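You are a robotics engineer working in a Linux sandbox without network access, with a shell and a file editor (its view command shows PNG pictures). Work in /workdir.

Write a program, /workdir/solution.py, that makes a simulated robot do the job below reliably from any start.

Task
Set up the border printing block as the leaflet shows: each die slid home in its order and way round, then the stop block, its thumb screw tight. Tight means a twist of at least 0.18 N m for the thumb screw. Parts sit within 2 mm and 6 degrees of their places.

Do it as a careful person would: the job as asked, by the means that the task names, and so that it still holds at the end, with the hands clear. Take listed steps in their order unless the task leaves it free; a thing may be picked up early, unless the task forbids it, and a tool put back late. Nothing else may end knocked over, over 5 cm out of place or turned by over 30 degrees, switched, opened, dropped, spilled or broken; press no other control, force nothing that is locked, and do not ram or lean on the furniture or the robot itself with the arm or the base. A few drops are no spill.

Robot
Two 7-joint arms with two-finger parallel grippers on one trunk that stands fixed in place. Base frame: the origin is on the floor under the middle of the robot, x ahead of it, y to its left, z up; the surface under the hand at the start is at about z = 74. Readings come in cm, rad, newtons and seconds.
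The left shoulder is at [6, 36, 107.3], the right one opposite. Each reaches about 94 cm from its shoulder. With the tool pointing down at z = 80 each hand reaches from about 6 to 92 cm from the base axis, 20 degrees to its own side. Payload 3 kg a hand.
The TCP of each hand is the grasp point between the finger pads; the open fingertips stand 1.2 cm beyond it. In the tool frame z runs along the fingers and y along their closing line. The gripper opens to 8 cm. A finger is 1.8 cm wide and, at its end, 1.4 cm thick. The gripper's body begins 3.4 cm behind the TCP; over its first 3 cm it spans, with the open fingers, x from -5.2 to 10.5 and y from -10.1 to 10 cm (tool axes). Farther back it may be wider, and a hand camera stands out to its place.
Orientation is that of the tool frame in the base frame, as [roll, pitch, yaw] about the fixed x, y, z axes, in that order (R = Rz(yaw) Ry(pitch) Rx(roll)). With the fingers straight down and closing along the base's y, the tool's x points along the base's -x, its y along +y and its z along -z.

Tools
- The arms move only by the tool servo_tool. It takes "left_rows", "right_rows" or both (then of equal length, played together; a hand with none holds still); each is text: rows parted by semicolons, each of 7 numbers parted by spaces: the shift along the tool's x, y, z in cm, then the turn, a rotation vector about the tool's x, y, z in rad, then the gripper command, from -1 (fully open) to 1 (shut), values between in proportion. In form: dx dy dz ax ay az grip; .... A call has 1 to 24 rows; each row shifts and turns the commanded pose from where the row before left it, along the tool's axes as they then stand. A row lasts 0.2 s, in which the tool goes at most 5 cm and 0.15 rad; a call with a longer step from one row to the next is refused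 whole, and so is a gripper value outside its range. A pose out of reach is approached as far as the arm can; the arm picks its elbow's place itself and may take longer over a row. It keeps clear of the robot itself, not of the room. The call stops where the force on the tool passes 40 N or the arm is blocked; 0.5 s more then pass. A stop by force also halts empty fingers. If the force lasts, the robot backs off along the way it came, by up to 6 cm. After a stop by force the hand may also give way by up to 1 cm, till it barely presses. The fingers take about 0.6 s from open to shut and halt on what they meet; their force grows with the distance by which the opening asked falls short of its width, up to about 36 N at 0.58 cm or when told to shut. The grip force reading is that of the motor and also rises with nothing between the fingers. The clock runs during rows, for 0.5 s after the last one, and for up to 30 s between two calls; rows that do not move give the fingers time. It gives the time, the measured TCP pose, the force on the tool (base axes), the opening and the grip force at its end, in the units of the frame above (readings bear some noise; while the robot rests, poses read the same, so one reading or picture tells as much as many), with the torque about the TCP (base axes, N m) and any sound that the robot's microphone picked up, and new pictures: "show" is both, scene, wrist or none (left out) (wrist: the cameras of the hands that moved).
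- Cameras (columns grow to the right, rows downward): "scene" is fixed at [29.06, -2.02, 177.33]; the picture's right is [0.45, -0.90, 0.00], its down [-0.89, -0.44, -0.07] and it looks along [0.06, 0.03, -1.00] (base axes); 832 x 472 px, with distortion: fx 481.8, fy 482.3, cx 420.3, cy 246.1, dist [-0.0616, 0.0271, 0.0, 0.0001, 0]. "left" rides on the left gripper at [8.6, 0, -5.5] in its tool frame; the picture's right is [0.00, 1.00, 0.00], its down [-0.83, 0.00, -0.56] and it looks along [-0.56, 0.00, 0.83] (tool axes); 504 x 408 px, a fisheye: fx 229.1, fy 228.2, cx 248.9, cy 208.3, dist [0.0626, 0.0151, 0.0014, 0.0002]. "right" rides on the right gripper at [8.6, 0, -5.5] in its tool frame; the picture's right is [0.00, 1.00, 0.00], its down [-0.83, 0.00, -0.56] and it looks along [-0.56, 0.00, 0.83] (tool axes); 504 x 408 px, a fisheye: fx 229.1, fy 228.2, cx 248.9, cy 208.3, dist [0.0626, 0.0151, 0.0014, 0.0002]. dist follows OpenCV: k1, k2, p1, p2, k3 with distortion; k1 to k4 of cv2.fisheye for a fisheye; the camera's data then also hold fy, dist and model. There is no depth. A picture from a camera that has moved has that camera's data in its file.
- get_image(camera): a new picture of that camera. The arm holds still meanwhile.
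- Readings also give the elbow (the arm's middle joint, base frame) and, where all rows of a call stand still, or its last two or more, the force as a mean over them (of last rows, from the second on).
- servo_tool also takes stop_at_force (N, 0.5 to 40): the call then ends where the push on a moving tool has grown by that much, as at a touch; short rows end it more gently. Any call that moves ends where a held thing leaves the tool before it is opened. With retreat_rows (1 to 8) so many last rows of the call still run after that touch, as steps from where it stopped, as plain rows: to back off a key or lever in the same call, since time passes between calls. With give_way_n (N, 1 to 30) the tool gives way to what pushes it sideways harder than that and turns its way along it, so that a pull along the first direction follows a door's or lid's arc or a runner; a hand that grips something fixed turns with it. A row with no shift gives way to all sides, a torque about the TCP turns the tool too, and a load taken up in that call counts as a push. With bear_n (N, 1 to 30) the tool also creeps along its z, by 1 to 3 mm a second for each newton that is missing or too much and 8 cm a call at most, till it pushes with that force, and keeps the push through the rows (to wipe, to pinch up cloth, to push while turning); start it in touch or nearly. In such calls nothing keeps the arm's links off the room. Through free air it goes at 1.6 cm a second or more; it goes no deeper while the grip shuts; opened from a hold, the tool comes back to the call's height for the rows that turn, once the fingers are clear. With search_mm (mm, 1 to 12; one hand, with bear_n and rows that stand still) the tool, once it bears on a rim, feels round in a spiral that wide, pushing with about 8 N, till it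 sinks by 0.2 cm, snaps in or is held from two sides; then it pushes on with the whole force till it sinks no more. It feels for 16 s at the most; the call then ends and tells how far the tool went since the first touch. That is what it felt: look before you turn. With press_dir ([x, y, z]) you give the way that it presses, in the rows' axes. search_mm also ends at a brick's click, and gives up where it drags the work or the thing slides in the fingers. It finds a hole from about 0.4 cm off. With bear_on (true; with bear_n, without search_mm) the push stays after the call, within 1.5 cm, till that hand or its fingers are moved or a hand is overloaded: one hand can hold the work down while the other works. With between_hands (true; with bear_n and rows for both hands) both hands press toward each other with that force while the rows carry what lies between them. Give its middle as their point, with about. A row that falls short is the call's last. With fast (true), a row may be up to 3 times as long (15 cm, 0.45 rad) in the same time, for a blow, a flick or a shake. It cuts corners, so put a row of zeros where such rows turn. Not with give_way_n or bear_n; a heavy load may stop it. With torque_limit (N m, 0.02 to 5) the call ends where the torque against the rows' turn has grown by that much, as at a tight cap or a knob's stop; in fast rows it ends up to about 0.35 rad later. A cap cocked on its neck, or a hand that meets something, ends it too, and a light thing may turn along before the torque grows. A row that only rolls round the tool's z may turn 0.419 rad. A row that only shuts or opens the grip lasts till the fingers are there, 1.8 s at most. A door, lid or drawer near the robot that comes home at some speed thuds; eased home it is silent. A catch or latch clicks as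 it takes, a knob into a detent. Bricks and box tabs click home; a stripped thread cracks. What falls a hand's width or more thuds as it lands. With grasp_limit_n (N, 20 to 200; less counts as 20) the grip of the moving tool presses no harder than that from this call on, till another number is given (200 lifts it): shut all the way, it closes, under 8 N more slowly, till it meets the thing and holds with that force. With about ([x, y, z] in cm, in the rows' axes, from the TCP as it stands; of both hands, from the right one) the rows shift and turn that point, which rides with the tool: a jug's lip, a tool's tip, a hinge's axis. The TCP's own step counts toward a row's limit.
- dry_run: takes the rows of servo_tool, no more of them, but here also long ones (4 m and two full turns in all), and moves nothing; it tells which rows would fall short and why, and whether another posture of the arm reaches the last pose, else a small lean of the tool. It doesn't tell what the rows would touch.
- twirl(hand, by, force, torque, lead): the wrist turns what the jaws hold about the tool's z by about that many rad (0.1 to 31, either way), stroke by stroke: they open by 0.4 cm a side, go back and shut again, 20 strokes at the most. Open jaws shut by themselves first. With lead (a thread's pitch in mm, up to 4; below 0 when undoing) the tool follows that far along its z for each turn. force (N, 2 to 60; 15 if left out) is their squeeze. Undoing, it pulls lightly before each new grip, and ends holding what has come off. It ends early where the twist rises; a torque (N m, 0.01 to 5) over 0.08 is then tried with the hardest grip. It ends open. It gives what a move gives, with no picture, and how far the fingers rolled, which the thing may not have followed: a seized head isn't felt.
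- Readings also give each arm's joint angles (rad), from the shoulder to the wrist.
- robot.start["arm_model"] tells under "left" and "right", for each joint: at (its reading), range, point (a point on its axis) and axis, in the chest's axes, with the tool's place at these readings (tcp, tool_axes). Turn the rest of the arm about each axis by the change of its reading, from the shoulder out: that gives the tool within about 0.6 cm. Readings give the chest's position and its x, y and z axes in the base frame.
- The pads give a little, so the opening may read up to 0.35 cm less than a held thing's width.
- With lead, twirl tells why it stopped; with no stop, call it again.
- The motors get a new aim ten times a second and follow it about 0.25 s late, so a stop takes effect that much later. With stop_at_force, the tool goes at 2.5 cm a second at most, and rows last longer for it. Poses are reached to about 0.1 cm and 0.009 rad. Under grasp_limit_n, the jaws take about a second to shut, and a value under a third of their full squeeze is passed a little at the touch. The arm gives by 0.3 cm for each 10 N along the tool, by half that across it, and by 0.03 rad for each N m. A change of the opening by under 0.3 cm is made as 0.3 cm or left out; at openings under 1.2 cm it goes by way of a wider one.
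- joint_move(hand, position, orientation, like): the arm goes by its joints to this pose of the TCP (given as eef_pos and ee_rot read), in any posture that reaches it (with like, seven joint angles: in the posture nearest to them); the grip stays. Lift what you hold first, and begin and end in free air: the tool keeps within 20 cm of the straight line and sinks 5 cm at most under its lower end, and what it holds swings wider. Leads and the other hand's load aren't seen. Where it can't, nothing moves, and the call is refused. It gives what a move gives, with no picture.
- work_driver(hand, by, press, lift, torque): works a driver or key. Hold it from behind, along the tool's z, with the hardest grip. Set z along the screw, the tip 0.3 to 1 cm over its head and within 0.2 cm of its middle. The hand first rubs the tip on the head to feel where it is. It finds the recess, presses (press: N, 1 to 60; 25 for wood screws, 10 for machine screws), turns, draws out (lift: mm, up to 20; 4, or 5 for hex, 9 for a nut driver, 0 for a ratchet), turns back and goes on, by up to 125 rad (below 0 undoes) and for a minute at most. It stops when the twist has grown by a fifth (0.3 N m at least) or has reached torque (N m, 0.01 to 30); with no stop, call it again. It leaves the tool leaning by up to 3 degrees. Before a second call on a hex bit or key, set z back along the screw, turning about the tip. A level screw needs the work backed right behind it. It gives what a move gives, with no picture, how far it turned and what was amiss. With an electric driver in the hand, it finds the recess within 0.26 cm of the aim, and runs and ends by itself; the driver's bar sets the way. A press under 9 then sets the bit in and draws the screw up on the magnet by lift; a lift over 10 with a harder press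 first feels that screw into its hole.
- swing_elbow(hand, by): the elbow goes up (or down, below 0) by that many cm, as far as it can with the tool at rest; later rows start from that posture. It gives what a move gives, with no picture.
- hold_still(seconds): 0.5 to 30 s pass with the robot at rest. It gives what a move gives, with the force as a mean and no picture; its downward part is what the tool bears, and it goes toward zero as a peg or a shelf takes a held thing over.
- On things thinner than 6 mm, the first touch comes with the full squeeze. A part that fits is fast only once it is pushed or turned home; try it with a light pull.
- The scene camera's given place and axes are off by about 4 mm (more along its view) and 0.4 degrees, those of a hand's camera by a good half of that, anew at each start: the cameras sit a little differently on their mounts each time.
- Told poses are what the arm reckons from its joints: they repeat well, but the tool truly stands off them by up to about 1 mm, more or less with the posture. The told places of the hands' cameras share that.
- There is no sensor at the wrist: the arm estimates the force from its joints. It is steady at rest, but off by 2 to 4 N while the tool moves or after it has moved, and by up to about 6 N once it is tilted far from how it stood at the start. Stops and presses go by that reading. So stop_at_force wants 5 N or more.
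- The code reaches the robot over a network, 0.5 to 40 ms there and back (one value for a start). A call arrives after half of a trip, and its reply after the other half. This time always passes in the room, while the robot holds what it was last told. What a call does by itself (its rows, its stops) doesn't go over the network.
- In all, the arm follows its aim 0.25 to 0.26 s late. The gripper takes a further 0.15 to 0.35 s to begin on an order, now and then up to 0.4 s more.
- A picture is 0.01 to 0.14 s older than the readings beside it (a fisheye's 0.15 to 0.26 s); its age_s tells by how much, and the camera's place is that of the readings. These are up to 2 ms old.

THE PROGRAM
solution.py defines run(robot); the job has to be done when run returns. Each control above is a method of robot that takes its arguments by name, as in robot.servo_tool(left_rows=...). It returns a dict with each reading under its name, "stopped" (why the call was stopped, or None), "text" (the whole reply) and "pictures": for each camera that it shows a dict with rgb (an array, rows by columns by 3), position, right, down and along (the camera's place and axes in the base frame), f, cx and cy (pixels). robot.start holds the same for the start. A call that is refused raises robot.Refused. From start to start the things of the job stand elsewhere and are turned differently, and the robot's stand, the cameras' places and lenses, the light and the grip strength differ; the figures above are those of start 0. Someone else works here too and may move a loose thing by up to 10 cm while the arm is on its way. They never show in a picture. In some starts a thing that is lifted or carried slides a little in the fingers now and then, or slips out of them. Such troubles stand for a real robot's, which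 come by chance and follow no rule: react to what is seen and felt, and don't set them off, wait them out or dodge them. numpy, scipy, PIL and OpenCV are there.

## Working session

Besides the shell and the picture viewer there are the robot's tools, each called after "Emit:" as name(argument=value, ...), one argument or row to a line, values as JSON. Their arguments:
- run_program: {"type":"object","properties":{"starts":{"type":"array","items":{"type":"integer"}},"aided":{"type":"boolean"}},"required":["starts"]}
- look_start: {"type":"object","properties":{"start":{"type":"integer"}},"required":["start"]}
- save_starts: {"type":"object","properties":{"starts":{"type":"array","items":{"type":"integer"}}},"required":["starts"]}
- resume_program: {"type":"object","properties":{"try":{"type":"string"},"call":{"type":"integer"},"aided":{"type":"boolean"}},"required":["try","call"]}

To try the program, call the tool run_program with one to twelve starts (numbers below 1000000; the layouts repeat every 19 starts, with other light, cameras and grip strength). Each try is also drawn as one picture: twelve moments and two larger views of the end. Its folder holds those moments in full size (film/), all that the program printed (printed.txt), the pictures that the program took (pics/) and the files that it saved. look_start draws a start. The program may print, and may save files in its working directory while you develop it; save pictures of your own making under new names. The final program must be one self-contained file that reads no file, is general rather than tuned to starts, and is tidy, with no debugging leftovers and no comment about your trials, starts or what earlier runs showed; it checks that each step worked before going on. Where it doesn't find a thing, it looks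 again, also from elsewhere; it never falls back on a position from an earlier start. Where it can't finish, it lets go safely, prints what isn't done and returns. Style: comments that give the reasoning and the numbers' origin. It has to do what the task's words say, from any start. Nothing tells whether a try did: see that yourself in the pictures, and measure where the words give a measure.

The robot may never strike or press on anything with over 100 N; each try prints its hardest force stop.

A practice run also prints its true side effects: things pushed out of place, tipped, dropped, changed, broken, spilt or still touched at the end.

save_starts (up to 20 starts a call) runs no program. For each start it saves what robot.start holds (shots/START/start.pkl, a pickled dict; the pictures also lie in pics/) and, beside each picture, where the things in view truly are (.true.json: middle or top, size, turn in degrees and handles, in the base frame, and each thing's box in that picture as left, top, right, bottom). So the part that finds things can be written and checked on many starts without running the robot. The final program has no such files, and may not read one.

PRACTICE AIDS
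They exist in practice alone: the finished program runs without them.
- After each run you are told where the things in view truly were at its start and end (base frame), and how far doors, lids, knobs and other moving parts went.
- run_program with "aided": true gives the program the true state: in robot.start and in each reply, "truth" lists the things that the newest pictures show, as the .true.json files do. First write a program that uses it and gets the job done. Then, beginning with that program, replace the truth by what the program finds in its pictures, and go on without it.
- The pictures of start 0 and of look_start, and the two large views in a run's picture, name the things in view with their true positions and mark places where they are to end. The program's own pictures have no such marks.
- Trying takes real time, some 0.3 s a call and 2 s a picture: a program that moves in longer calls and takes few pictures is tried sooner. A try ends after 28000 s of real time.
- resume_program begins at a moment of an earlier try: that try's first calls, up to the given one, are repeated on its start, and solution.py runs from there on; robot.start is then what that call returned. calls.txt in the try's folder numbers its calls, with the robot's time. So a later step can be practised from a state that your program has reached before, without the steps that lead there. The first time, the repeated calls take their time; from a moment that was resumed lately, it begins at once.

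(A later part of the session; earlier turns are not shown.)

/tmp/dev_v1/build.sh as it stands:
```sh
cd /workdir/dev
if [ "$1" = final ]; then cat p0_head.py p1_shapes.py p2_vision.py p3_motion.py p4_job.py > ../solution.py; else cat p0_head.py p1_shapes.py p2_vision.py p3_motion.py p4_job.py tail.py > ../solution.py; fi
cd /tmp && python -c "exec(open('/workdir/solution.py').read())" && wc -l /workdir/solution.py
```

```bash
cd /workdir; cat dev/p1_shapes.py
```

```text
# --------------------------------------------------------------------------------------------------
# Small geometry
# --------------------------------------------------------------------------------------------------

EX, EY, EZ = np.eye(3)
DOWN = np.diag([-1.0, 1.0, -1.0])       # fingers straight down, closing along the base's y


def unit(v):
    return v / (np.linalg.norm(v, axis=-1, keepdims=True) + 1e-12)


def turn(axis, degrees):
    return Rotation.from_rotvec(np.asarray(axis, float) * np.radians(degrees)).as_matrix()


def rotvec(R):
    return Rotation.from_matrix(R).as_rotvec()


def heading(v):
    """Direction of a vector seen from above, in degrees."""
    return np.degrees(np.arctan2(v[1], v[0]))


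def angle(a, b):
    return np.degrees(np.arccos(np.clip(unit(a) @ unit(b), -1, 1)))


def toward(a, b):
    """The shortest turn that takes the direction a to b."""
    return turn(unit(np.cross(a, b)), angle(a, b))


def tool_axes(closing, approach):
    return np.column_stack([np.cross(closing, approach), closing, approach])


class Pose:
    """A place and an orientation. a @ b chains poses; a(points) maps points out of the frame a."""

    def __init__(self, p=(0, 0, 0), R=np.eye(3)):
        self.p, self.R = np.array(p, float), np.array(R, float)

    def __matmul__(self, other):
        return Pose(self(other.p), self.R @ other.R)

    def __call__(self, points):
        return np.asarray(points, float) @ self.R.T + self.p

    def inv(self):
        return Pose(-self.p @ self.R, self.R.T)

    def moved(self, shift):
        """Shifted along the base's axes."""
        return Pose(self.p + shift, self.R)

    def nudged(self, twist):
        """Shifted and turned (cm, rad) along its own axes."""
        return self @ Pose(twist[:3], Rotation.from_rotvec(twist[3:]).as_matrix())


# --------------------------------------------------------------------------------------------------
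# Shapes. The sizes are measured on close pictures of the kit, to about 0.3 mm.
# --------------------------------------------------------------------------------------------------

class Shape:
    """A union of upright prisms, with points sampled on its edges and on its faces."""

    def __init__(self, spacing):
        self.spacing = spacing
        self.solids, self._edges, self._faces = [], [], []
        self.seen = slice(None)     # the solids that can block a view

    def line(self, a, b, side1=EZ, side2=EZ, smooth=False):
        """An edge between faces with these normals; a smooth one shows only as a silhouette."""
        a, b = np.array(a, float), np.array(b, float)
        n = max(1, round(np.linalg.norm(b - a) / self.spacing))
        for t in (np.arange(n) + 0.5) / n:
            self._edges.append([*(a + (b - a) * t), *unit(b - a), *side1, *side2, smooth])

    def outline(self, xy, z, normal=EZ):
        for a, b in zip(xy, np.roll(xy, -1, 0)):
            self.line([*a, z], [*b, z], normal, normal)

    def prism(self, xy, z0, z1, paint, smooth=False, base=True):
        """xy runs anticlockwise. base is False where the prism grows out of another without a seam."""
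        xy = np.array(xy, float)
        step = np.roll(xy, -1, 0) - xy
        normals = unit(np.c_[step[:, 1], -step[:, 0], np.zeros(len(xy))])
        offsets = (normals[:, :2] * xy).sum(1)
        self.solids.append((np.vstack([normals, EZ, -EZ]), np.r_[offsets, z1, -z0]))

        def cells(lo, hi):
            n = max(1, round((hi - lo) / self.spacing))
            return lo + (np.arange(n) + 0.5) * (hi - lo) / n, (hi - lo) / n

        zs, dz = cells(z0, z1)
        for a, d, n, n_next in zip(xy, step, normals, np.roll(normals, -1, 0)):
            self.line([*a, z1], [*(a + d), z1], n, EZ)
            if base:
                self.line([*a, z0], [*(a + d), z0], n, -EZ)
            self.line([*(a + d), z0], [*(a + d), z1], n, n_next, smooth)
            ss, ds = cells(0, np.linalg.norm(d))
            self._faces += [[*(a + unit(d) * s), z, *n, ds * dz, paint] for s in ss for z in zs]
        (xs, dx), (ys, dy) = (cells(lo, hi) for lo, hi in zip(xy.min(0), xy.max(0)))
        for q in itertools.product(xs, ys):
            if (normals[:, :2] @ q < offsets).all():
                self._faces += [[*q, z1, *EZ, dx * dy, paint], [*q, z0, *-EZ, dx * dy, paint]]

    def box(self, x0, x1, y0, y1, z0, z1, paint, base=True):
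        y0, y1 = sorted((y0, y1))
        self.prism([(x0, y0), (x1, y0), (x1, y1), (x0, y1)], z0, z1, paint, base=base)

    def patch(self, points, paint, normal=EZ):
        """Level points that only tell what colour to expect there."""
        self._faces += [[*q, *normal, self.spacing ** 2, paint] for q in points]

    def finish(self, R=np.eye(3)):
        """Turns the samples into arrays, and the whole shape by R."""
        e, f = np.array(self._edges), np.array(self._faces)
        f = f[self.distance(f[:, :3] + 0.03 * f[:, 3:6]) > 0]       # drop faces that lie inside
        f = f[np.random.default_rng(0).permutation(len(f))]         # so any first few are a fair sample
        self.solids = [(normals @ R.T, offsets) for normals, offsets in self.solids]
        self.edge, self.tangent, self.side1, self.side2 = (e[:, i:i + 3] @ R.T for i in (0, 3, 6, 9))
        self.smooth = e[:, 12] > 0
        self.face, self.normal = f[:, :3] @ R.T, f[:, 3:6] @ R.T
        self.area, self.paint = f[:, 6], f[:, 7].astype(int)
        self.low, self.high = self.edge.min(0), self.edge.max(0)
        self.middle = (self.low + self.high) / 2
        self.material = np.bincount(self.paint).argmax()
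        return self

    def distance(self, points):
        """Distance of points from the shape, below 0 inside; near corners it errs on the short side."""
        return np.min([(points @ normals.T - offsets).max(-1) for normals, offsets in self.solids], 0)

    def hides(self, points, eye):
        """Which of the points the shape hides from the eye (all in the shape's frame)."""
        ray = eye - points
        start = points + 0.06 * unit(ray)
        hidden = np.zeros(len(points), bool)
        for normals, offsets in self.solids[self.seen]:
            rate = ray @ normals.T
            t = (offsets - 0.015 - start @ normals.T) / np.where(rate == 0, 1e-9, rate)
            hidden |= np.where(rate < 0, t, 0).max(1) < np.where(rate >= 0, t, 1).min(1)
        return hidden


def circle(radius, n, x=0.0, y=0.0):
    a = np.arange(n) * 2 * np.pi / n
    return np.c_[x + radius * np.cos(a), y + radius * np.sin(a)]


def mirrored(half):
    return half + [(-x, y) for x, y in half[::-1] if x]


# Outlines of the motifs in mm, traced from the dies: x to the right, y up as the motif stands upright.
MOTIFS = {
    "lotus": [mirrored([(0, 13.2), (2.4, 8.5), (3.5, 3.7), (10.6, 6.7), (9.3, -0.8), (14.6, -3.6),
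                        (11.5, -7.2), (3.5, -7.4), (0, -4.8)]),
              mirrored([(0, -11.3), (4, -10.8), (10.4, -8.8), (10.8, -10.9), (3, -13.6)])],
    "fish": [[(y, x) for x, y in mirrored([(0, -14.9), (4.4, -12.8), (6.3, -10.1), (7.5, -6.8), (7.3, 2),
                                           (3.7, 8), (3.9, 10), (6.1, 14.2), (0, 13.4)])]],
    "elephant": [[(-14.3, 8.4), (-14.3, 0.9), (-11.6, -1.1), (-7.1, 0.1), (-2.6, -0.8), (-2.4, -8.5),
                  (1.2, -8.5), (1.6, -2.3), (5.8, -2.3), (8.6, -8.6), (11.8, -8.4), (11, -2.6),
                  (14.7, -2.7), (13.3, 3.1), (8.3, 6.1), (-0.8, 6.1), (-5.8, 7.9), (-8.8, 6.6),
                  (-10.2, 2.8), (-11.6, 8.4)]],
    "leaf": [mirrored([(0, 13.2), (1.5, 12.2), (3.6, 7.8), (5.9, 4.8), (7.1, 0.4), (6.1, -4.3),
                       (1.3, -7.9), (0.7, -12.7)])],
    "sun": [circle(1, 24) * np.tile([12.6, 7.3], 12)[:, None]],
}
DIES = list(MOTIFS)
# Materials are numbered, the colours of the motifs first.
DARK_WOOD, LIGHT_WOOD, BRASS, GLARE, BLACK, PAPER, MAT, TABLE, SHADE, SHEEN = range(len(DIES), len(DIES) + 10)

DIE_LENGTH, DIE_WIDTH, DIE_HEIGHT, FOOT_WIDTH = 3.19, 2.78, 2.71, 3.77
STOP_LENGTH, STOP_WIDTH, STOP_HEIGHT, STOP_HOLE = 5.8, 3.8, 1.5, 1.41
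HEAD_RADIUS, SHANK = 1.3, 0.54
HEAD_TOP, NECK, TIP = 1.58, 0.62, -1.57     # along the screw, from its middle
# The holder: x runs from the closed end to the open bay, z up from its underside.
FLOOR, END_WALL, LIP_END, LIP_TOP, HOLE = 1.4, -10.6, 5.4, 2.3, 9.75
MAT_LENGTH, MAT_WIDTH, MAT_THICKNESS = 68.0, 33.0, 0.8


def in_motif(name, xy):
    """Which of the points (cm, on a die's top) lie on the motif."""
    outlines = [np.float32(o) / 10 for o in MOTIFS[name]]
    return np.array([any(cv2.pointPolygonTest(o, (float(x), float(y)), False) > 0 for o in outlines)
                     for x, y in xy])


def die_shape(name):
    """Origin under the middle of the foot; x runs along the channel, the foot stands out in y."""
    s, a, f, c = Shape(0.28), DIE_LENGTH / 2, FOOT_WIDTH / 2, 0.2
    s.prism([(c - a, -f), (a - c, -f), (a, c - f), (a, f - c), (a - c, f), (c - a, f), (-a, f - c),
             (-a, c - f)], 0, 0.55, DARK_WOOD)
    s.box(-a, a, -DIE_WIDTH / 2, DIE_WIDTH / 2, 0.55, DIE_HEIGHT, DARK_WOOD, base=False)
    if name != "sun":       # the sun's rays are too fine to serve as edges
        for o in MOTIFS[name]:
            s.outline(np.array(o) / 10, DIE_HEIGHT + 0.09)
    s.finish()
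    top = np.flatnonzero(s.face[:, 2] == DIE_HEIGHT)
    motif = top[in_motif(name, s.face[top, :2])]
    s.paint[motif] = DIES.index(name)
    s.area[motif] *= 3      # it alone tells the dies apart, so it weighs more
    return s


def stop_shape():
    """Origin in its middle. Its edges are bevelled, so its outline shows 0.4 mm inside its size."""
    s, (a, b, c) = Shape(0.35), np.array([STOP_LENGTH, STOP_WIDTH, STOP_HEIGHT]) / 2 - 0.04
    s.box(-a, a, -b, b, -c, c, LIGHT_WOOD)
    for side in (1, -1):
        s.outline(circle(0.34, 14, STOP_HOLE), side * STOP_HEIGHT / 2, side * EZ)
        s.patch([(x, y, side * STOP_HEIGHT / 2) for x, y in circle(0.15, 10, STOP_HOLE)], DARK_WOOD, side * EZ)
    return s.finish()


def screw_shape():
    s = Shape(0.22)
    s.prism(circle(HEAD_RADIUS - 0.02, 28), NECK, HEAD_TOP, BRASS, smooth=True)     # the knurl's mean outline
    s.prism(circle(SHANK / 2, 8), TIP, NECK, BRASS, smooth=True)
    s.finish().middle = EZ * (NECK + HEAD_TOP) / 2      # the head is what shows from afar
    return s


def holder_shape():
    s = Shape(0.5)
    s.box(-11.6, 11.55, -2.8, 2.8, 0, FLOOR, LIGHT_WOOD)
    s.box(-11.6, END_WALL, -2.8, 2.8, FLOOR, 2.38, LIGHT_WOOD, base=False)
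    for side in (1, -1):
        s.box(LIP_END, 11.4, 2.03 * side, 2.8 * side, FLOOR, 1.7, LIGHT_WOOD)
        s.box(END_WALL, LIP_END, 2.03 * side, 2.8 * side, FLOOR, 2.07, LIGHT_WOOD, base=False)
    s.outline(circle(0.32, 12, HOLE), FLOOR)
    return with_lips(s)


def with_lips(s):
    """Adds the holder's two brass lips, with their rivets."""
    lip = [(END_WALL, 1.46), (4.66, 1.46), (LIP_END, 1.8), (LIP_END, 2.8), (END_WALL, 2.8)]
    for side in (1, -1):
        s.prism([(x, y * side) for x, y in lip[::side]], 2.07, LIP_TOP, BRASS, base=False)
        for x in (-9.2, -2.6, 4.0):
            s.outline(circle(0.18, 8, x, 2.4 * side), LIP_TOP + 0.03)
    return s.finish()


def rest_shape():
    s = Shape(0.5)
    s.prism(circle(2.4, 24), 0, 1.8, BLACK, smooth=True)
    return s.finish()


def mat_shape():
    """Origin in the middle of its top. It is known by its rim: grey within, the table's wood without."""
    s, a, b = Shape(1.5), MAT_LENGTH / 2, MAT_WIDTH / 2
    s.solids.append((np.vstack([np.eye(3), -np.eye(3)]), np.array([a, b, -0.01, a, b, MAT_THICKNESS])))
    s.outline(np.array([(-a, -b), (a, -b), (a, b), (-a, b)]), 0)
    for x, y in itertools.product(np.arange(-38.25, 39, 1.5), np.arange(-20.25, 21, 1.5)):
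        out = max(abs(x) - a, abs(y) - b)
        if 0.5 < abs(out) < 4:
            s.patch([(x, y, 0)], TABLE if out > 0 else MAT)
    return s.finish()


SHEET_WIDTH, SHEET_LENGTH = 42.0, 30.6
SHEET = turn(EX, 60)        # the leaflet leans back by 30 degrees; axes: right, up the sheet, out of it


def leaflet_shape():
    """Origin in the middle of its lower edge, y away from the reader. It is known by that edge."""
    s, a = Shape(1.2), SHEET_WIDTH / 2
    s.solids.append((np.vstack([np.eye(3), -np.eye(3)]), np.array([a, SHEET_LENGTH, -0.01, a, 0, 6])))
    s.outline(np.array([(-a, 0), (a, 0), (a, SHEET_LENGTH), (-a, SHEET_LENGTH)]), 0)
    for x, y in itertools.product(np.arange(-26.4, 27, 1.2), np.arange(-3, 12, 1.2)):
        if abs(x) < a and y > 0:
            s.patch([(x, y, 0)], PAPER)
        elif y < 3:
            s.patch([np.array([x, y, 0]) @ SHEET], TABLE)
    return s.finish(SHEET)


@functools.lru_cache(maxsize=None)
def hand_shape(opening):
    """The gripper in its tool frame, after the robot's description, its pictures and a touch of the mat."""
    s, w = Shape(0.6), opening / 2
    for side in (1, -1):
        s.box(-0.9, 0.9, side * w, side * (w + 1.4), -0.6, 1.27, BLACK)
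        s.box(-1.0, 1.0, side * (w + 0.2), side * (w + 2.0), -1.5, -0.6, BLACK)
        s.box(-1.1, 1.1, side * (w + 0.2), side * (w + 2.6), -3.4, -1.5, BLACK)
    s.spacing = 1.6
    s.box(-5.2, 3.0, -10.2, 10.2, -11, -3.4, BLACK)
    s.seen = slice(len(s.solids))       # what follows is behind the lens
    s.box(3.0, 10.5, -2.6, 2.6, -10, -3.4, BLACK)
    s.prism(circle(6, 8), -26, -11, BLACK)
    return s.finish()


SHAPES = {name: die_shape(name) for name in DIES}
SHAPES.update(stop=stop_shape(), screw=screw_shape(), holder=holder_shape(), rest=rest_shape(),
              mat=mat_shape(), leaflet=leaflet_shape())
LIPS = with_lips(Shape(1))
```

```bash
cd /workdir; sed -n 1,330p dev/p2_vision.py
```

```text
# --------------------------------------------------------------------------------------------------
# Pictures
# --------------------------------------------------------------------------------------------------

TABLE_Z = 74.0                          # from the task
MAT_Z = TABLE_Z + MAT_THICKNESS

# A colour is taken as (lightness, red - green, yellow - blue) of its logarithm, with the grey mat as
# zero, which takes out exposure and cast. Mean and spread of each material, measured on pictures.
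TO_COLOUR = np.float32([[1 / 3, 1 / 3, 1 / 3], [1, -1, 0], [0.5, 0.5, -1]])
COLOURS = np.float32([
    [[-0.45, 0.90, 0.56], [0.40, 0.20, 0.15]],      # lotus
    [[-0.15, -0.38, -0.55], [0.35, 0.14, 0.18]],    # fish
    [[-0.22, 0.53, 0.74], [0.35, 0.09, 0.18]],      # elephant
    [[-0.30, -0.42, 0.23], [0.35, 0.18, 0.10]],     # leaf
    [[-0.22, 0.23, 1.05], [0.40, 0.07, 0.32]],      # sun
    [[-1.05, 0.32, 0.34], [0.40, 0.12, 0.16]],      # dark wood
    [[-0.12, 0.23, 0.43], [0.33, 0.04, 0.09]],      # light wood
    [[-0.35, 0.25, 0.88], [0.50, 0.08, 0.26]],      # brass
    [[0.35, 0.13, 0.55], [0.20, 0.06, 0.14]],       # glare on brass
    [[-1.00, 0.01, -0.01], [0.30, 0.04, 0.05]],     # black
    [[0.45, 0.04, 0.09], [0.25, 0.03, 0.05]],       # paper
    [[-0.08, 0.00, 0.00], [0.25, 0.035, 0.055]],    # mat
    [[0.22, 0.12, 0.25], [0.22, 0.03, 0.055]],      # table
    [[-0.60, 0.28, 0.49], [0.30, 0.035, 0.06]],     # light wood in the hand's shade
    [[-0.48, 0.28, 0.28], [0.17, 0.045, 0.07]]])    # dark wood with the sheen of the lamps


class View:
    """One picture of a hand's camera, with what is needed to compare shapes with it."""

    def __init__(self, picture, hand, grippers, mounts, things):
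        self.hand, self.mounts = hand, mounts
        self.grippers = grippers    # (shape, pose) of both hands
        self.things = things        # name: pose of all that is known, kept up to date by the caller
        self.rgb = np.asarray(picture["rgb"], np.float32)
        u, _, vt = np.linalg.svd(np.array([picture[k] for k in ("right", "down", "along")], float).T)
        self.told = Pose(picture["position"], u @ vt)
        self.focal = np.array([picture["f"], picture["fy"]])
        self.centre = np.array([picture["cx"], picture["cy"]])
        self.lens = np.r_[np.asarray(picture["dist"], float)[::-1], 1]
        self._covered = {}

    def forget(self):
        """Drops what was worked out before the mat or the camera's seat was known."""
        self._covered = {}
        for name in ("rays", "usable", "colour", "evidence"):
            self.__dict__.pop(name, None)

    @property
    def camera(self):
        return self.told.nudged(self.mounts[self.hand])

    def pixels(self, q):
        """Pixels of points given in the camera's frame, by OpenCV's fisheye model."""
        r = np.hypot(q[..., 0], q[..., 1]) + 1e-6
        theta = np.arctan2(r, q[..., 2])
        return q[..., :2] * (theta * np.polyval(self.lens, theta * theta) / r)[..., None] * self.focal + self.centre

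    def rays(self):
        """Direction (base axes) of every second pixel."""
        h, w = self.rgb.shape[:2]
        xy = (np.stack(np.meshgrid(np.arange(0, w, 2), np.arange(0, h, 2)), -1) + 0.5 - self.centre) / self.focal
        r, grid = np.linalg.norm(xy, axis=-1) + 1e-9, np.linspace(0, 1.6, 200)
        theta = np.interp(r, grid * np.polyval(self.lens, grid * grid), grid)
        return np.dstack([xy * (np.sin(theta) / r)[..., None], np.cos(theta)]) @ self.camera.R.T

    def enlarged(self, small):
        return cv2.resize(np.float32(small), self.rgb.shape[1::-1], interpolation=cv2.INTER_LINEAR)

    def in_lens(self):
        """The fisheye's picture ends 268 pixels from its middle."""
        inside = np.zeros(self.rgb.shape[:2], np.uint8)
        cv2.circle(inside, tuple(int(c) for c in self.centre), 266, 1, -1)
        return cv2.erode(inside, np.ones((5, 5)), borderValue=0) > 0

    def covered_by(self, shape, pose):
        """The pixels in which a shape appears."""
        if self._covered.get(shape, (None,))[0] is not pose:
            eye, rays = pose.inv()(self.camera.p), self.rays @ pose.R
            axis = unit(shape.middle - eye)
            cone = (unit(shape.edge - eye) @ axis).min()
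            near = rays @ axis > (cone - 0.01 if cone > 0.1 else -1)
            near[near] = shape.hides(eye + 300 * rays[near], eye)
            self._covered[shape] = pose, self.enlarged(near) > 0.2
        return self._covered[shape][1]

    def others(self, shape):
        return [(SHAPES[n], pose) for n, pose in self.things.items() if n != "mat" and SHAPES[n] is not shape]

    def telling(self, shape):
        """The pixels whose colour says something about this shape: not those of known look-alikes."""
        mask = self.usable
        for other, pose in self.others(shape):
            if other.material != LIGHT_WOOD or shape.material == LIGHT_WOOD:
                mask = mask & ~self.covered_by(other, pose)
            elif other is SHAPES["holder"] and shape.material == BRASS:
                mask = mask & ~self.covered_by(LIPS, pose)
        return mask

    def usable(self):
        return self.in_lens & ~np.any([self.covered_by(*gripper) for gripper in self.grippers], 0)

    def colour(self):
        """The colours with the light taken out; mat and table serve as grey cards, place by place."""
        raw = np.log(cv2.GaussianBlur(self.rgb, (0, 0), 0.6) + 4) @ TO_COLOUR.T
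        small = raw[::2, ::2]
        ground = self.camera.p + self.rays * ((MAT_Z - self.camera.p[2]) / np.minimum(self.rays[..., 2:], -0.01))
        known = self.usable[::2, ::2]
        if "mat" not in self.things:       # until the mat is found, the bluer pixels are taken for it
            known = known & (np.linalg.norm(ground[..., :2] - (52, 0), axis=-1) < 45)
            on_mat = small[..., 2] < np.percentile(small[known, 2], [12, 88]).mean()
        else:
            out = (np.abs(self.things["mat"].inv()(ground)[..., :2]) - (MAT_LENGTH / 2, MAT_WIDTH / 2)).max(-1)
            on_mat = out < 0
            known = known & ((out < -1) | ((out > 1.5) & (out < 4.5)))
        light = small - np.where(on_mat[..., None], np.float32(0), np.float32([0.29, 0.115, 0.24]))
        typical = np.median(light[known if known.sum() > 50 else self.usable[::2, ::2]], 0)
        light -= typical
        plain = np.float32(known & (np.abs(light) < (0.6, 0.06, 0.12)).all(-1))
        local = cv2.GaussianBlur(light * plain[..., None], (0, 0), 12)
        local /= cv2.GaussianBlur(plain, (0, 0), 12)[..., None] + 0.03
        return raw - typical - self.enlarged(local)

    def evidence(self):
        """For each material and pixel: 1 if it surely is that material, -1 if surely not, 0 if unseen."""
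        z = (self.colour[None] - COLOURS[:, None, None, 0]) / COLOURS[:, None, None, 1]
        # Heavy tails (Student's t), since glare, shade and blur throw single pixels far off.
        likely = -5.5 * np.log1p((z * z).sum(-1) / 8) - np.log(COLOURS[:, 1].prod(1))[:, None, None]

        def odds(own, alike=()):
            rivals = [j for j in range(SHADE) if j not in own and j not in alike]
            return np.tanh((likely[list(own)].max(0) - likely[rivals].max(0)) / 2)

        # Sheen and shade blur the materials within a family, so such a mix-up counts as half right.
        motifs, dark, light, brass = range(len(DIES)), (DARK_WOOD, SHEEN), (LIGHT_WOOD, SHADE), (BRASS, GLARE)
        of_die, of_warm = odds([*motifs, *dark], brass), odds([*light, *brass], motifs)
        out = [(odds(own, brass) + of_die) / 2 for own in (*zip(motifs), dark)]
        out += [(odds(own, motifs) + of_warm) / 2 for own in (light, brass, brass)]
        out += [odds([k]) for k in (BLACK, PAPER, MAT, TABLE)]
        out[BRASS][np.median(self.rgb, -1) > 245] = 0       # glare that the camera clips has no colour left
        return np.array(out) * self.usable

    def colours_at(self, points):
        uv = np.float32(self.pixels(self.camera.inv()(points)))
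        return cv2.remap(self.colour, uv[None, :, 0], uv[None, :, 1], cv2.INTER_LINEAR)[0]

    def sample(self, uv):
        uv = np.float32(uv)
        return cv2.remap(self.rgb, uv[..., 0], uv[..., 1], cv2.INTER_CUBIC)

    def edges(self, shape, pose):
        """The shape's edge points that this picture shows, and their directions (base frame)."""
        camera = self.camera
        eye = pose.inv()(camera.p)
        a, b = (((eye - shape.edge) * side).sum(1) > 0 for side in (shape.side1, shape.side2))
        i = np.flatnonzero(np.where(shape.smooth, a != b, a | b))
        i = i[~shape.hides(shape.edge[i], eye)]
        points = pose(shape.edge[i])
        ok = self.shows(points, shape)
        return points[ok], shape.tangent[i[ok]] @ pose.R.T

    def shows(self, points, own):
        """Which of these points of the shape own lie in the picture with nothing else in front."""
        camera = self.camera
        u, v = self.pixels(camera.inv()(points)).round().astype(int).T
        ok = self.in_lens[v.clip(0, self.rgb.shape[0] - 1), u.clip(0, self.rgb.shape[1] - 1)]
        for shape, pose in self.grippers + self.others(own):
            back = pose.inv()
            ok &= ~shape.hides(back(points), back(camera.p))
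        return ok

    def find_edges(self, uv, normal, reach):
        """Looks across each predicted edge for the colour step: its offset (pixels) and its height."""
        steps = np.arange(-reach - 1, reach + 1.01, 0.5)
        across = uv[:, None] + steps[:, None] * normal[:, None]
        along = normal[:, None, ::-1] * (-1, 1)
        profile = sum(self.sample(across + s * along) for s in (-1, 0, 1)) / 3
        g = np.linalg.norm(profile[:, 2:] - profile[:, :-2], axis=2)
        peak = (g[:, 1:-1] >= g[:, 2:]) & (g[:, 1:-1] > g[:, :-2])
        merit = np.where(peak, g[:, 1:-1] * np.exp(-(steps[2:-2] / reach) ** 2), 0)
        j, rows = merit.argmax(1) + 1, np.arange(len(uv))
        a, b, c = g[rows, j - 1], g[rows, j], g[rows, j + 1]
        offset = steps[j + 1] + 0.5 * np.clip(0.5 * (a - c) / (a - 2 * b + c - 1e-9), -0.5, 0.5)
        return offset, np.where(merit.max(1) > 0, b, 0)

    def edge_errors(self, shape, pose, reach):
        """For each visible edge point: the point, pixels per cm across the edge, offset and trust."""
        points, tangents = self.edges(shape, pose)
        if len(points) < 8:
            return np.zeros((0, 3)), np.zeros((0, 3)), np.zeros(0), np.zeros(0)
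        back = self.camera.inv()
        uv = self.pixels(back(points))
        J = np.stack([self.pixels(back(points + 0.01 * e)) - uv for e in np.eye(3)], -1) / 0.01
        normal = unit(np.einsum("nij,nj->ni", J, tangents))[:, ::-1] * (-1, 1)
        offset, height = self.find_edges(uv, normal, reach)
        trust = (height > 3) * (height / (height + 12)) ** 2 / (1 + (offset / (0.35 * reach)) ** 2)
        return points, np.einsum("ni,nij->nj", normal, J), offset, trust


def colour_match(views, shape, places, turns, samples=None):
    """Lays the shape over the pictures in many poses at once.

    Gives for each pose the pixels that bear it out less those that speak against it, and all its pixels.
    """
    face, normal, area, paint = (a[:samples] for a in (shape.face, shape.normal, shape.area, shape.paint))
    net, total = np.zeros((2, len(places)))
    for view in views:
        camera, (h, w) = view.camera, view.usable.shape
        usable = view.telling(shape)
        for i in range(0, len(places), 2000):
            part = slice(i, i + 2000)
            M = np.float32(turns[part].transpose(0, 2, 1) @ camera.R)
            q = np.float32(face) @ M + np.float32(camera.inv()(places[part]))[:, None]
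            facing = -(np.float32(normal) @ M * q).sum(-1).clip(None, 0)
            uv = view.pixels(q) + 0.5
            u, v = uv[..., 0].clip(0, w - 1).astype(int), uv[..., 1].clip(0, h - 1).astype(int)
            size = area * facing / (q * q).sum(-1) ** 1.5 * usable[v, u]
            if len(places) == 1:        # for many poses it would take too long to ask what stands in front
                size *= view.shows(Pose(places[0], turns[0])(face), shape)
            net[part] += (size * view.evidence[paint, v, u]).sum(1)
            total[part] += size.sum(1)
    return net, total


def align(views, shape, pose, spread, rounds=5, axes=np.eye(3)):
    """Improves a rough pose by colours alone: tries poses around it and closes in on the best.

    spread: how far it may be off along and about the given axes (cm, rad).
    """
    def poses(x):
        turns = Rotation.from_rotvec(x[:, 3:] @ axes.T).as_matrix() @ pose.R
        return pose(shape.middle) + x[:, :3] @ axes.T - turns @ shape.middle, turns

    rng = np.random.default_rng(1)
    mean, spread = np.zeros(6), np.array(spread, float)
    for _ in range(rounds):
        x = mean + spread * rng.normal(size=(160, 6))
        x[0] = mean
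        net, _ = colour_match(views, shape, *poses(x), 400)
        if np.ptp(net) == 0:
            break
        best = x[np.argsort(-net)[:14]]
        mean, spread = best.mean(0), 0.7 * best.std(0) + 0.3 * spread
    return Pose(*(a[0] for a in poses(mean[None])))


# How far a pose may be off along and about the base's axes (cm, rad).
FREE = (1, 1, 1, 0.3, 0.3, 0.3)
FLAT = (1, 1, 0.02, 0.002, 0.002, 0.3)
LEANING = (1, 1, 0.05, 0.3, 0.3, 0.3)


def fit_edges(views, shape, start, sigmas, axes=np.eye(3), calibrate=False):
    """Improves a pose by least squares on the edges, with a reach that shrinks from 5 pixels.

    sigmas: how far start may be off along and about the given axes. Each picture may be off by a little
    too, as the arm's told poses are. With calibrate, the camera's seat on the hand is found as well (the
    task gives about 2.5 mm and 0.25 degrees for it).
    """
    def pose():
        return Pose(start.p + axes @ x[0, :3], Rotation.from_rotvec(axes @ x[0, 3:]).as_matrix() @ start.R)

    hand, mounts = views[0].hand, views[0].mounts
    sigma = np.concatenate([sigmas, [0.25] * 3 + [0.004] * 3] + [[0.04] * 3 + [0.001] * 3] * len(views))
    x = np.zeros((2 + len(views), 6))       # the shape, the camera's seat, and each picture
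    x[1] = mounts[hand]
    for reach in (5, 4, 3, 2, 2, 1.5):
        H, b = np.diag(sigma ** -2), -x.ravel() * sigma ** -2
        for i, view in enumerate(views):
            told = view.told
            view.told = told.nudged(x[2 + i])
            camera = view.camera
            points, G, offset, trust = view.edge_errors(shape, pose(), reach)
            view.told = told
            A = np.zeros((len(points), len(x), 6))
            A[:, 0] = np.c_[G @ axes, np.cross(points - pose().p, G) @ axes]
            A[:, 2 + i] = -np.c_[G @ camera.R, np.cross(points - camera.p, G) @ camera.R]
            A[:, 1] = A[:, 2 + i] * calibrate
            A, weight = A.reshape(len(points), x.size), trust / 0.6 ** 2        # edges to 0.6 pixels
            H += A.T @ (A * weight[:, None])
            b += A.T @ (weight * offset)
        x += np.linalg.solve(H, b).reshape(x.shape)
        if calibrate:
            mounts[hand] = x[1].copy()
    return pose()


def edge_match(views, shape, pose):
    """The share of the shape's visible edges that the pictures show where they should be."""
    trust = np.concatenate([view.edge_errors(shape, pose, 2.5)[3] for view in views])
    return trust.sum() / (len(trust) + 10)


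def colour_share(views, shape, pose):
    """How well the colours bear out a pose, -1 to 1; 0.4 where look-alikes cover it all."""
    net, total = colour_match(views, shape, pose.p[None], pose.R[None])
    return (net[0] + 0.4 * 5e-4) / (total[0] + 5e-4)


# --------------------------------------------------------------------------------------------------
# Finding things
# --------------------------------------------------------------------------------------------------

def ground_height(mat, points):
    on_mat = (np.abs(mat.inv()(points)[..., :2]) < (MAT_LENGTH / 2, MAT_WIDTH / 2)).all(-1)
    return np.where(on_mat, MAT_Z, TABLE_Z)


def standing(shape, place, R):
    """The pose in which the shape, turned by R, stands with its middle over this point of the ground."""
    return Pose(place - [*(R @ shape.middle)[:2], (shape.edge @ R[2]).min()], R)


def scan(views, shape, places, turns, samples):
    """Colour match, -1 to 1, of the shape standing at each place in each orientation."""
    offsets = np.array([standing(shape, np.zeros(3), R).p for R in turns])
    origins, R = (places[:, None] + offsets).reshape(-1, 3), np.tile(turns, (len(places), 1, 1))
    net, total = colour_match(views, shape, origins, R, samples)
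    doubt = 0.15 * total.max() + 1e-9       # a place that is hardly seen earns no credit
    return ((net - 0.5 * doubt) / (total + doubt)).reshape(len(places), len(turns))
```

```bash
cd /workdir; sed -n 330,630p dev/p2_vision.py; grep -h SOUND runs/02[4-7]*/dev.txt | sed 's/^\[[0-9 ]*\] //' | sort | uniq -c; cat dev/build.sh dev/sum.sh dev/chaos.py
```

```text
def grid(x0, x1, y0, y1, step, z):
    x, y = np.meshgrid(np.arange(x0, x1, step), np.arange(y0, y1, step), indexing="ij")
    return np.dstack([x, y, np.full_like(x, z, dtype=float)])


def peaks(score, count, apart):
    """Flat indices of the highest local maxima of a score over a grid."""
    i = np.flatnonzero((score == ndimage.maximum_filter(score, apart)) & (score > -0.45))
    return i[np.argsort(-score.ravel()[i])][:count]


def find_upright(views, name, area, z, yaws, step):
    """Finds a large thing that stands flat at height z within area (x0, x1, y0, y1)."""
    shape = SHAPES[name]
    places = grid(*area, step, z)
    turns = np.array([turn(EZ, yaw) for yaw in yaws])
    score = scan(views, shape, places.reshape(-1, 3), turns, 150)
    found = []
    for i in peaks(score.max(1).reshape(places.shape[:2]), 2, 5):
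        for R in turns[np.argsort(-score[i])[:3]]:
            pose = standing(shape, places.reshape(-1, 3)[i], R)
            pose = align(views, shape, pose, (step, step, 0, 0, 0, 0.1), 7)
            found.append((colour_match(views, shape, pose.p[None], pose.R[None])[0][0], pose))
    if not found:
        return None
    return fit_edges(views, shape, best_of(found)[1], FLAT)


def postures(name):
    """The ways a loose part can lie, as turns from upright; the usual one comes first."""
    if name == "screw":     # on the rim of its head, on its head, on its tip, or on both rim and tip
        return [turn(EY, 90), turn(EY, 180), np.eye(3), turn(EY, 65)]
    if name == "stop":
        return [np.eye(3), turn(EX, 90), turn(EY, 90), turn(EX, -90), turn(EY, -90), turn(EX, 180)]
    # On a long side a die rests on the rim of its foot, which tips it by 13 degrees.
    return [np.eye(3), turn(EY, 90), turn(EY, -90), turn(EX, 103), turn(EX, -103), turn(EY, 180)]


TOP_GRID = grid(-1.45, 1.5, -1.25, 1.3, 0.1, DIE_HEIGHT + 0.07).reshape(-1, 3)
MOTIF_MASKS = {name: in_motif(name, TOP_GRID[:, :2]) for name in DIES}


def motif_correlation(name, colours, seen=slice(None)):
    """Correlation, in shape and hue, of colours sampled on TOP_GRID with the motif on dark wood."""
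    weights = (0.5, 1, 1)       # lightness varies most with the light
    expected = MOTIF_MASKS[name][seen, None] * (COLOURS[DIES.index(name), 0] - COLOURS[DARK_WOOD, 0])
    a, b = ((c - c.mean(0)) * weights for c in (colours[seen], expected))
    return (a * b).sum() / np.sqrt(((a * a).sum() + 0.005 * len(a)) * (b * b).sum() + 1e-9)


def motif_match(views, name, pose, motif):
    """How clearly a die's top shows a motif this way round; nearer pictures count for more."""
    points, total, weight = pose(TOP_GRID), 0, 1e-9
    for view in views:
        to_eye = view.camera.p - points.mean(0)
        seen = view.shows(points, SHAPES[name])
        if seen.mean() > 0.5 and angle(to_eye, pose.R[:, 2]) < 75:
            w = seen.mean() * (to_eye @ pose.R[:, 2]) / np.linalg.norm(to_eye) ** 3
            total, weight = total + w * motif_correlation(motif, view.colours_at(points), seen), weight + w
    return total / weight


def merit(views, name, pose):
    """How well a pose explains the pictures, by colours, edges and, for a die, the motif."""
    value = 0.6 * colour_share(views, SHAPES[name], pose) + edge_match(views, SHAPES[name], pose)
    return value + (0.5 * motif_match(views, name, pose, name) if name in DIES else 0)


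def best_of(fits):
    return max(fits, key=lambda fit: fit[0])


def levelled(name, pose, mat, eye=None):
    """The part laid on the mat or the table in the posture nearest to this pose.

    One picture tells little of the distance, so with an eye the part stays on that line of sight.
    """
    shape, middle = SHAPES[name], pose(SHAPES[name].middle)
    if name == "screw":     # any roll is the same
        pose = pose @ Pose(R=turn(EZ, heading(pose.R[2]) + 180))
    R = toward(pose.R @ max((way[2] for way in postures(name)), key=lambda up: up @ pose.R[2]), EZ) @ pose.R
    for _ in range(2):
        points = standing(shape, middle, R)(shape.edge)
        ground = np.median(ground_height(mat, points[points[:, 2] < points[:, 2].min() + 0.1]))
        level = standing(shape, np.r_[middle[:2], ground], R)
        if eye is not None:
            middle = at_height(eye, middle, level(shape.middle)[2])
    return standing(shape, np.r_[middle[:2], ground], R)


def at_height(eye, point, z):
    """Where the line of sight through a point has the height z."""
    return eye + (point - eye) * (eye[2] - z) / max(eye[2] - point[2], 1)


def gaps(name, pose, things):
    """How far a part in this pose is above the ground, and how far from the nearest other thing."""
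    points = pose(SHAPES[name].edge)
    others = [SHAPES[n].distance(other.inv()(points)).min() for n, other in things.items() if n not in (name, "mat")]
    return (points[:, 2] - ground_height(things["mat"], points)).min(), min(others, default=np.inf)


def top_height(things, points):
    """Height of the highest known thing under each point: what a part that fell there would rest on."""
    top = ground_height(things["mat"], points)
    for name, pose in things.items():
        if name not in ("mat", "leaflet"):
            near = np.linalg.norm(points[..., :2] - pose.p[:2], axis=-1) < SHAPES[name].high[0] + 2
            for z in np.arange(MAT_Z + 0.1, MAT_Z + 6, 0.2):
                probe = pose.inv()(points[near] * (1, 1, 0) + z * EZ)
                top[near] = np.maximum(top[near], (z + 0.1) * (SHAPES[name].distance(probe) < 0))
    return top


def find_part(views, name, area, things, any_posture=False):
    """Searches an area for a loose part, among the other things. Gives candidates as (merit, pose)."""
    shape = SHAPES[name]
    ways = postures(name) if any_posture else postures(name)[:1 + (name == "screw")]
    places = grid(*area, 0.7, 0)
    places[..., 2] = top_height(things, places)
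    rough = np.array([turn(EZ, yaw) @ ways[0] for yaw in (0, 90)])
    score = scan(views, shape, places.reshape(-1, 3), rough, 100).max(1).reshape(places.shape[:2])
    turns = np.array([turn(EZ, yaw) @ way for way in ways for yaw in range(0, 360, 15)])
    starts = []
    for place in places.reshape(-1, 3)[peaks(score, 7, 7)]:
        around = place + grid(-0.5, 0.6, -0.5, 0.6, 0.5, 0).reshape(-1, 3)
        net = scan(views, shape, around, turns, 300).reshape(len(around), len(ways), -1)
        for w, way in enumerate(net.transpose(1, 0, 2)):
            i, j = np.unravel_index(way.argmax(), way.shape)
            starts.append((way[i, j], standing(shape, around[i], turns[w * way.shape[1] + j])))
    starts.sort(key=lambda s: -s[0])
    found = []
    for rank, (share, pose) in enumerate(starts[:8]):
        # Colours alone may rank a look-alike first, so the lower ranks get a turn while nothing fits.
        favoured = rank < (6 if any_posture else 3) and share > starts[0][0] - 0.3
        if favoured or not believable(views, name, best_of(found)[1]):
            found.append(refine(views, name, pose, things))
    return found


def twins(name, pose):
    """Poses that look much alike: a die turned on its foot, the stop block or the screw end for end."""
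    if name == "screw":
        head = Pose(SHAPES[name].middle)
        return [pose, pose @ head @ Pose(R=turn(EX, 180)) @ head.inv()]
    if name == "stop" and pose.R[2, 2] < -0.5:      # its hole goes right through: it has no wrong side
        pose = pose @ Pose(R=turn(EX, 180))
    return [pose @ Pose(R=turn(EZ, yaw)) for yaw in range(0, 360, 180 if name == "stop" else 90)]


def hole_missing(views, pose):
    """0 where the stop block's hole shows darker than the wood around it or is out of sight; up to 1 if not."""
    contrasts = []
    for view, side in itertools.product(views, (1, -1)):
        points = pose([(x, y, side * STOP_HEIGHT / 2) for r in (0.15, 0.6) for x, y in circle(r, 8, STOP_HOLE)])
        if angle(view.camera.p - points[0], side * pose.R[:, 2]) < 65 and view.shows(points, SHAPES["stop"]).all():
            lightness = view.colours_at(points)[:, 0]
            contrasts.append(lightness[8:].mean() - lightness[:8].mean())
    return np.clip(1 - max(contrasts, default=1), 0, 1)


def spill(views, shape, pose):
    """The share of the pixels just outside a shape that look like its material: under 0.06 in a right fit."""
    alike = pixels = 0
    for view in views:
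        inside = view.covered_by(shape, pose)
        distance = cv2.distanceTransform(np.uint8(~inside), cv2.DIST_L2, 3) - 1.5
        ring = (distance > 0) & (distance < 0.2 * np.sqrt(inside.sum()))
        alike += view.evidence[shape.material][ring & view.telling(shape)].clip(0).sum()
        pixels += ring.sum()
    return alike / (pixels + 1)


def resting_merit(views, name, pose):
    """The merit of a part that no hand holds, and that is therefore seen all round."""
    value = merit(views, name, pose) - min(spill(views, SHAPES[name], pose), 0.15)
    # The stop block is of the holder's own wood and has edges like the holder's, so its hole decides.
    return value - (0.2 * hole_missing(views, pose) if name == "stop" else 0)


def fit_resting(views, name, start, sigmas, things):
    """An edge fit as (merit, pose). A part at rest touches what bears it, so hovering or sinking in costs."""
    fit = fit_edges(views, SHAPES[name], start, sigmas)
    return resting_merit(views, name, fit) - 0.4 * np.clip(abs(min(gaps(name, fit, things))) - 0.15, 0, 0.5), fit


def refine(views, name, pose, things):
    """From a rough pose of a loose part to the best fit near it. Gives (merit, pose).

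    On even ground with nothing to lean on, a part lies in one of its postures, so there another reading
    has to be far better to be believed.
    """
    shape, mat, eye = SHAPES[name], things["mat"], views[-1].camera.p

    def fitted(start, sigmas):
        return fit_resting(views, name, start, sigmas, things)

    def grounded(fit):
        middle = fit(shape.middle)
        return fit.moved(at_height(eye, middle, middle[2] - min(gaps(name, fit, things))) - middle)

    rough = align(views, shape, pose, (0.4, 0.4, 0.3, 0.15, 0.15, 0.15))
    free = best_of(fitted(start, FREE) for start in [pose] + twins(name, rough))
    level = align(views, shape, levelled(name, free[1], mat, eye), (0.3, 0.3, 0, 0, 0, 0.1), 4)
    level = best_of(fitted(levelled(name, start, mat, eye), FLAT) for start in [pose] + twins(name, level))
    free = best_of([free, fitted(level[1], FREE), fitted(grounded(free[1]), LEANING)])
    around = np.vstack([fit(1.2 * shape.edge - 0.2 * shape.middle) for _, fit in (level, free)])
    in_the_open = np.ptp(ground_height(mat, around)) == 0 and gaps(name, free[1], things)[1] > 0.4
    return level if level[0] + (0.25 if in_the_open else 0.03) > free[0] else free


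def overturn(views, name, pose, things):
    """Tries a part that may have fallen: level in all 24 turns of a cube, and leaning in any way."""
    shape, middle, fits = SHAPES[name], pose(SHAPES[name].middle), []
    few = sorted(views, key=lambda view: view.covered_by(shape, pose)[view.usable].sum())[-2:]
    eye = few[-1].camera.p
    for R in Rotation.create_group("O").as_matrix():
        start = levelled(name, pose @ Pose(shape.middle, R) @ Pose(-shape.middle), things["mat"], eye)
        fits.append(fit_resting(few, name, align(few, shape, start, (0.5, 0.5, 0, 0, 0, 0.2), 4), FLAT, things))
    rng = np.random.default_rng(2)
    turns = Rotation.from_quat(rng.normal(size=(3000, 4))).as_matrix()
    heights = ground_height(things["mat"], middle) - ((shape.edge - shape.middle) @ turns[:, 2].T).min(0)
    places = np.array([at_height(eye, middle + rng.normal(size=3) * 0.7, z) for z in heights]) - turns @ shape.middle
    for i in np.argsort(-colour_match(few, shape, places, turns, 300)[0])[:16]:
        start = align(few, shape, Pose(places[i], turns[i]), (0.3, 0.3, 0.2, 0.15, 0.15, 0.15))
        fits.append(fit_resting(few, name, start, LEANING, things))
    return best_of(refine(views, name, fit, things) for _, fit in sorted(fits, key=lambda fit: -fit[0])[:3])


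def fit_seated(views, name, starts):
    """The best fit, as (merit, pose), of a part that is guided by the holder."""
    sigmas = (0.06, 0.06, 0.3, 0.02, 0.02, 0.01) if name == "screw" else (0.3, 0.06, 0.03, 0.003, 0.003, 0.03)
    poses = [fit_edges(views, SHAPES[name], start, sigmas, start.R) for start in starts]
    return best_of((resting_merit(views, name, pose), pose) for pose in poses)


def believable(views, name, pose):
    """Whether the pictures bear out a pose. Right fits score over 0.55, and a motif in sight over 0.5.

    In the many pictures of an overview they score down to 0.4, and a close look follows anyway.
    """
    score = resting_merit(views, name, pose)
    if name in DIES and pose.R[2, 2] > 0.7:
        rivals = (motif_match(views, name, twin, other) for other in set(DIES) - {name} for twin in twins(name, pose))
        return score > 0.65 and motif_match(views, name, pose, name) > max(0.45, *rivals)
    return score > (0.5 if len(views) < 8 else 0.33)


def fit_held(views, name, pose, tool):
    """A part between the fingers can only slide along the pads and swing about their closing line.

    Gives (merit, pose). As a slide is rare, a fit far from the last pose has to be clearly better.
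    """
    shape, closing, fits = SHAPES[name], tool.R[:, 1], []
    if name == "screw" and abs(closing @ pose.R[:, 2]) < 0.7:
        square = unit(closing @ pose.R * (1, 1, 0))
    else:
        square = max((*np.eye(3), *-np.eye(3)), key=lambda axis: closing @ pose.R @ axis)
    pose = Pose(pose.p - closing * ((pose.p - tool.p) @ closing), toward(pose.R @ square, closing) @ pose.R)
    sight = pose.p - views[0].camera.p
    axes = tool_axes(closing, unit(sight - closing * (sight @ closing)))
    play = 0.03 if name == "screw" else 0.006       # the pads lie flat on all but the round screw
    # One picture gives the distance of a thing as small as the screw to 5 mm only, so that is left as it is.
    depth = 0.01 if name == "screw" and len(views) == 1 else 1
    starts = [pose] + [pose.moved(axes[:, 0] * shift) for shift in (0.3, -0.3)]
    starts += [align(views, shape, pose, (s, 0.05, s * depth, 0, s / 2, 0), axes=axes) for s in (0.25, 0.6)]
    for start in starts:
        fit = fit_edges(views, shape, start, (1, 0.1, depth, play, 0.3, play), axes)
        fits.append((merit(views, name, fit) - 0.1 * min(np.linalg.norm(fit.p - pose.p), 1), fit))
    return best_of(fits)


def read_leaflet(view, leaflet):
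    """Reads the drawing "from above": the dies from the closed end on, and which are upside down.

    The drawing shows the holder at 0.8 of its size, 10.2 cm right of the sheet's middle and 4.85 up it.
    """
    points = grid(-12.5, 7.5, -3, 3, 0.1, 0)
    on_sheet = (leaflet @ Pose(R=SHEET))(0.8 * points + (10.2, 4.85, 0)).reshape(-1, 3)
    drawing = view.colours_at(on_sheet).reshape(points.shape) * np.float32([0.5, 1, 1])
    found = []
    for name in DIES:
        contrast = (COLOURS[DIES.index(name), 0] - COLOURS[DARK_WOOD, 0]) * (0.5, 1, 1)
        upright = np.float32(ndimage.gaussian_filter(1.0 * MOTIF_MASKS[name].reshape(30, 26), 0.7)[..., None] * contrast)
        up, down = (cv2.matchTemplate(drawing, np.ascontiguousarray(t), cv2.TM_CCOEFF_NORMED)
                    for t in (upright, upright[::-1, ::-1]))
        either = np.maximum(up, down)
        flipped = name != "sun" and bool(down.max() > up.max() + 0.02)      # the sun is the same both ways
        found.append((either.max(1).argmax() * 0.1, either.max(), name, flipped))
    found.sort()
    pitch = np.diff([f[0] for f in found])
    if min(f[1] for f in found) > 0.4 and np.abs(pitch - DIE_LENGTH).max() < 0.6:
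        return [(name, flipped) for _, _, name, flipped in found]
    return None
      2 SOUND ['heard: thud']
cd /workdir/dev
P="p0_head.py p1_shapes.py p2_vision.py p3_motion.py p4_job.py"
case "$1" in final) ;; chaos) P="$P tail.py chaos.py";; *) P="$P tail.py";; esac
cat $P > ../solution.py
cd /tmp && python -c "exec(open('/workdir/solution.py').read())" && wc -l /workdir/solution.py
cd /workdir/runs
for d in $(ls -d ${1}_start*); do echo "== $d"; grep -E "STOPPED|BUG|Trouble|CHAOS|Not in|joint_move|SOUND|search|put_down" $d/dev.txt | grep -vE "changed by as much|twist at the wrist" | cut -c1-170; grep -E "\] twirl" $d/dev.txt | awk '{printf "%s ", $4} END {print ""}'; grep check_all $d/dev.txt | tail -1 | python3 -c "
import sys,re
for l in sys.stdin: print('check', [float(x) for x in re.findall(r'\[(-?[\d.]+),',l)])"; done

# ---- development only: drop parts on purpose, to practise the recovery ----
_move = Workplace.move
_drops = collections.Counter(); _rng = []
def move(self, arm, *goals, step=3.5):
    if not _rng: _rng.append(np.random.default_rng(int(abs(self.robot.start['left_eef_pos'][0]) * 100) + int(np.sum(self.robot.start['pictures']['scene']['rgb'][::50, ::50]))))
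    rng = _rng[0]
    poses = arm.through(list(goals), step, ease=True)
    name = arm.holds
    odds = {'screw': 0.3, 'stop': 0.5}.get(name, 0.25)
    if name and step == 3.5 and not self.other(arm).holds and len(poses) > 6 and _drops[name] < 1 + (name == 'screw') and self.things[name].p[2] > 77.5 and rng.random() < odds:
        _drops[name] += 1
        k = int(len(poses) * rng.uniform(0.3, 1) ** 0.7) - 3
        if k > 0: self.play({arm: poses[:k]})
        k = max(k, 0)
        arm.opening = arm.width + 1.2
        part = (poses[k:] + poses[-1:] * 5)[:5]
        rows = arm.rows(part)
        arm.read(self.robot.servo_tool(**{arm.name + '_rows': rows}))
        dbg('CHAOS', name, _ps(arm.tool))
        self.fingers(arm, 0)
        raise Mishap('chaos did not drop')
    return _move(self, arm, *goals, step=step)
Workplace.move = move
```

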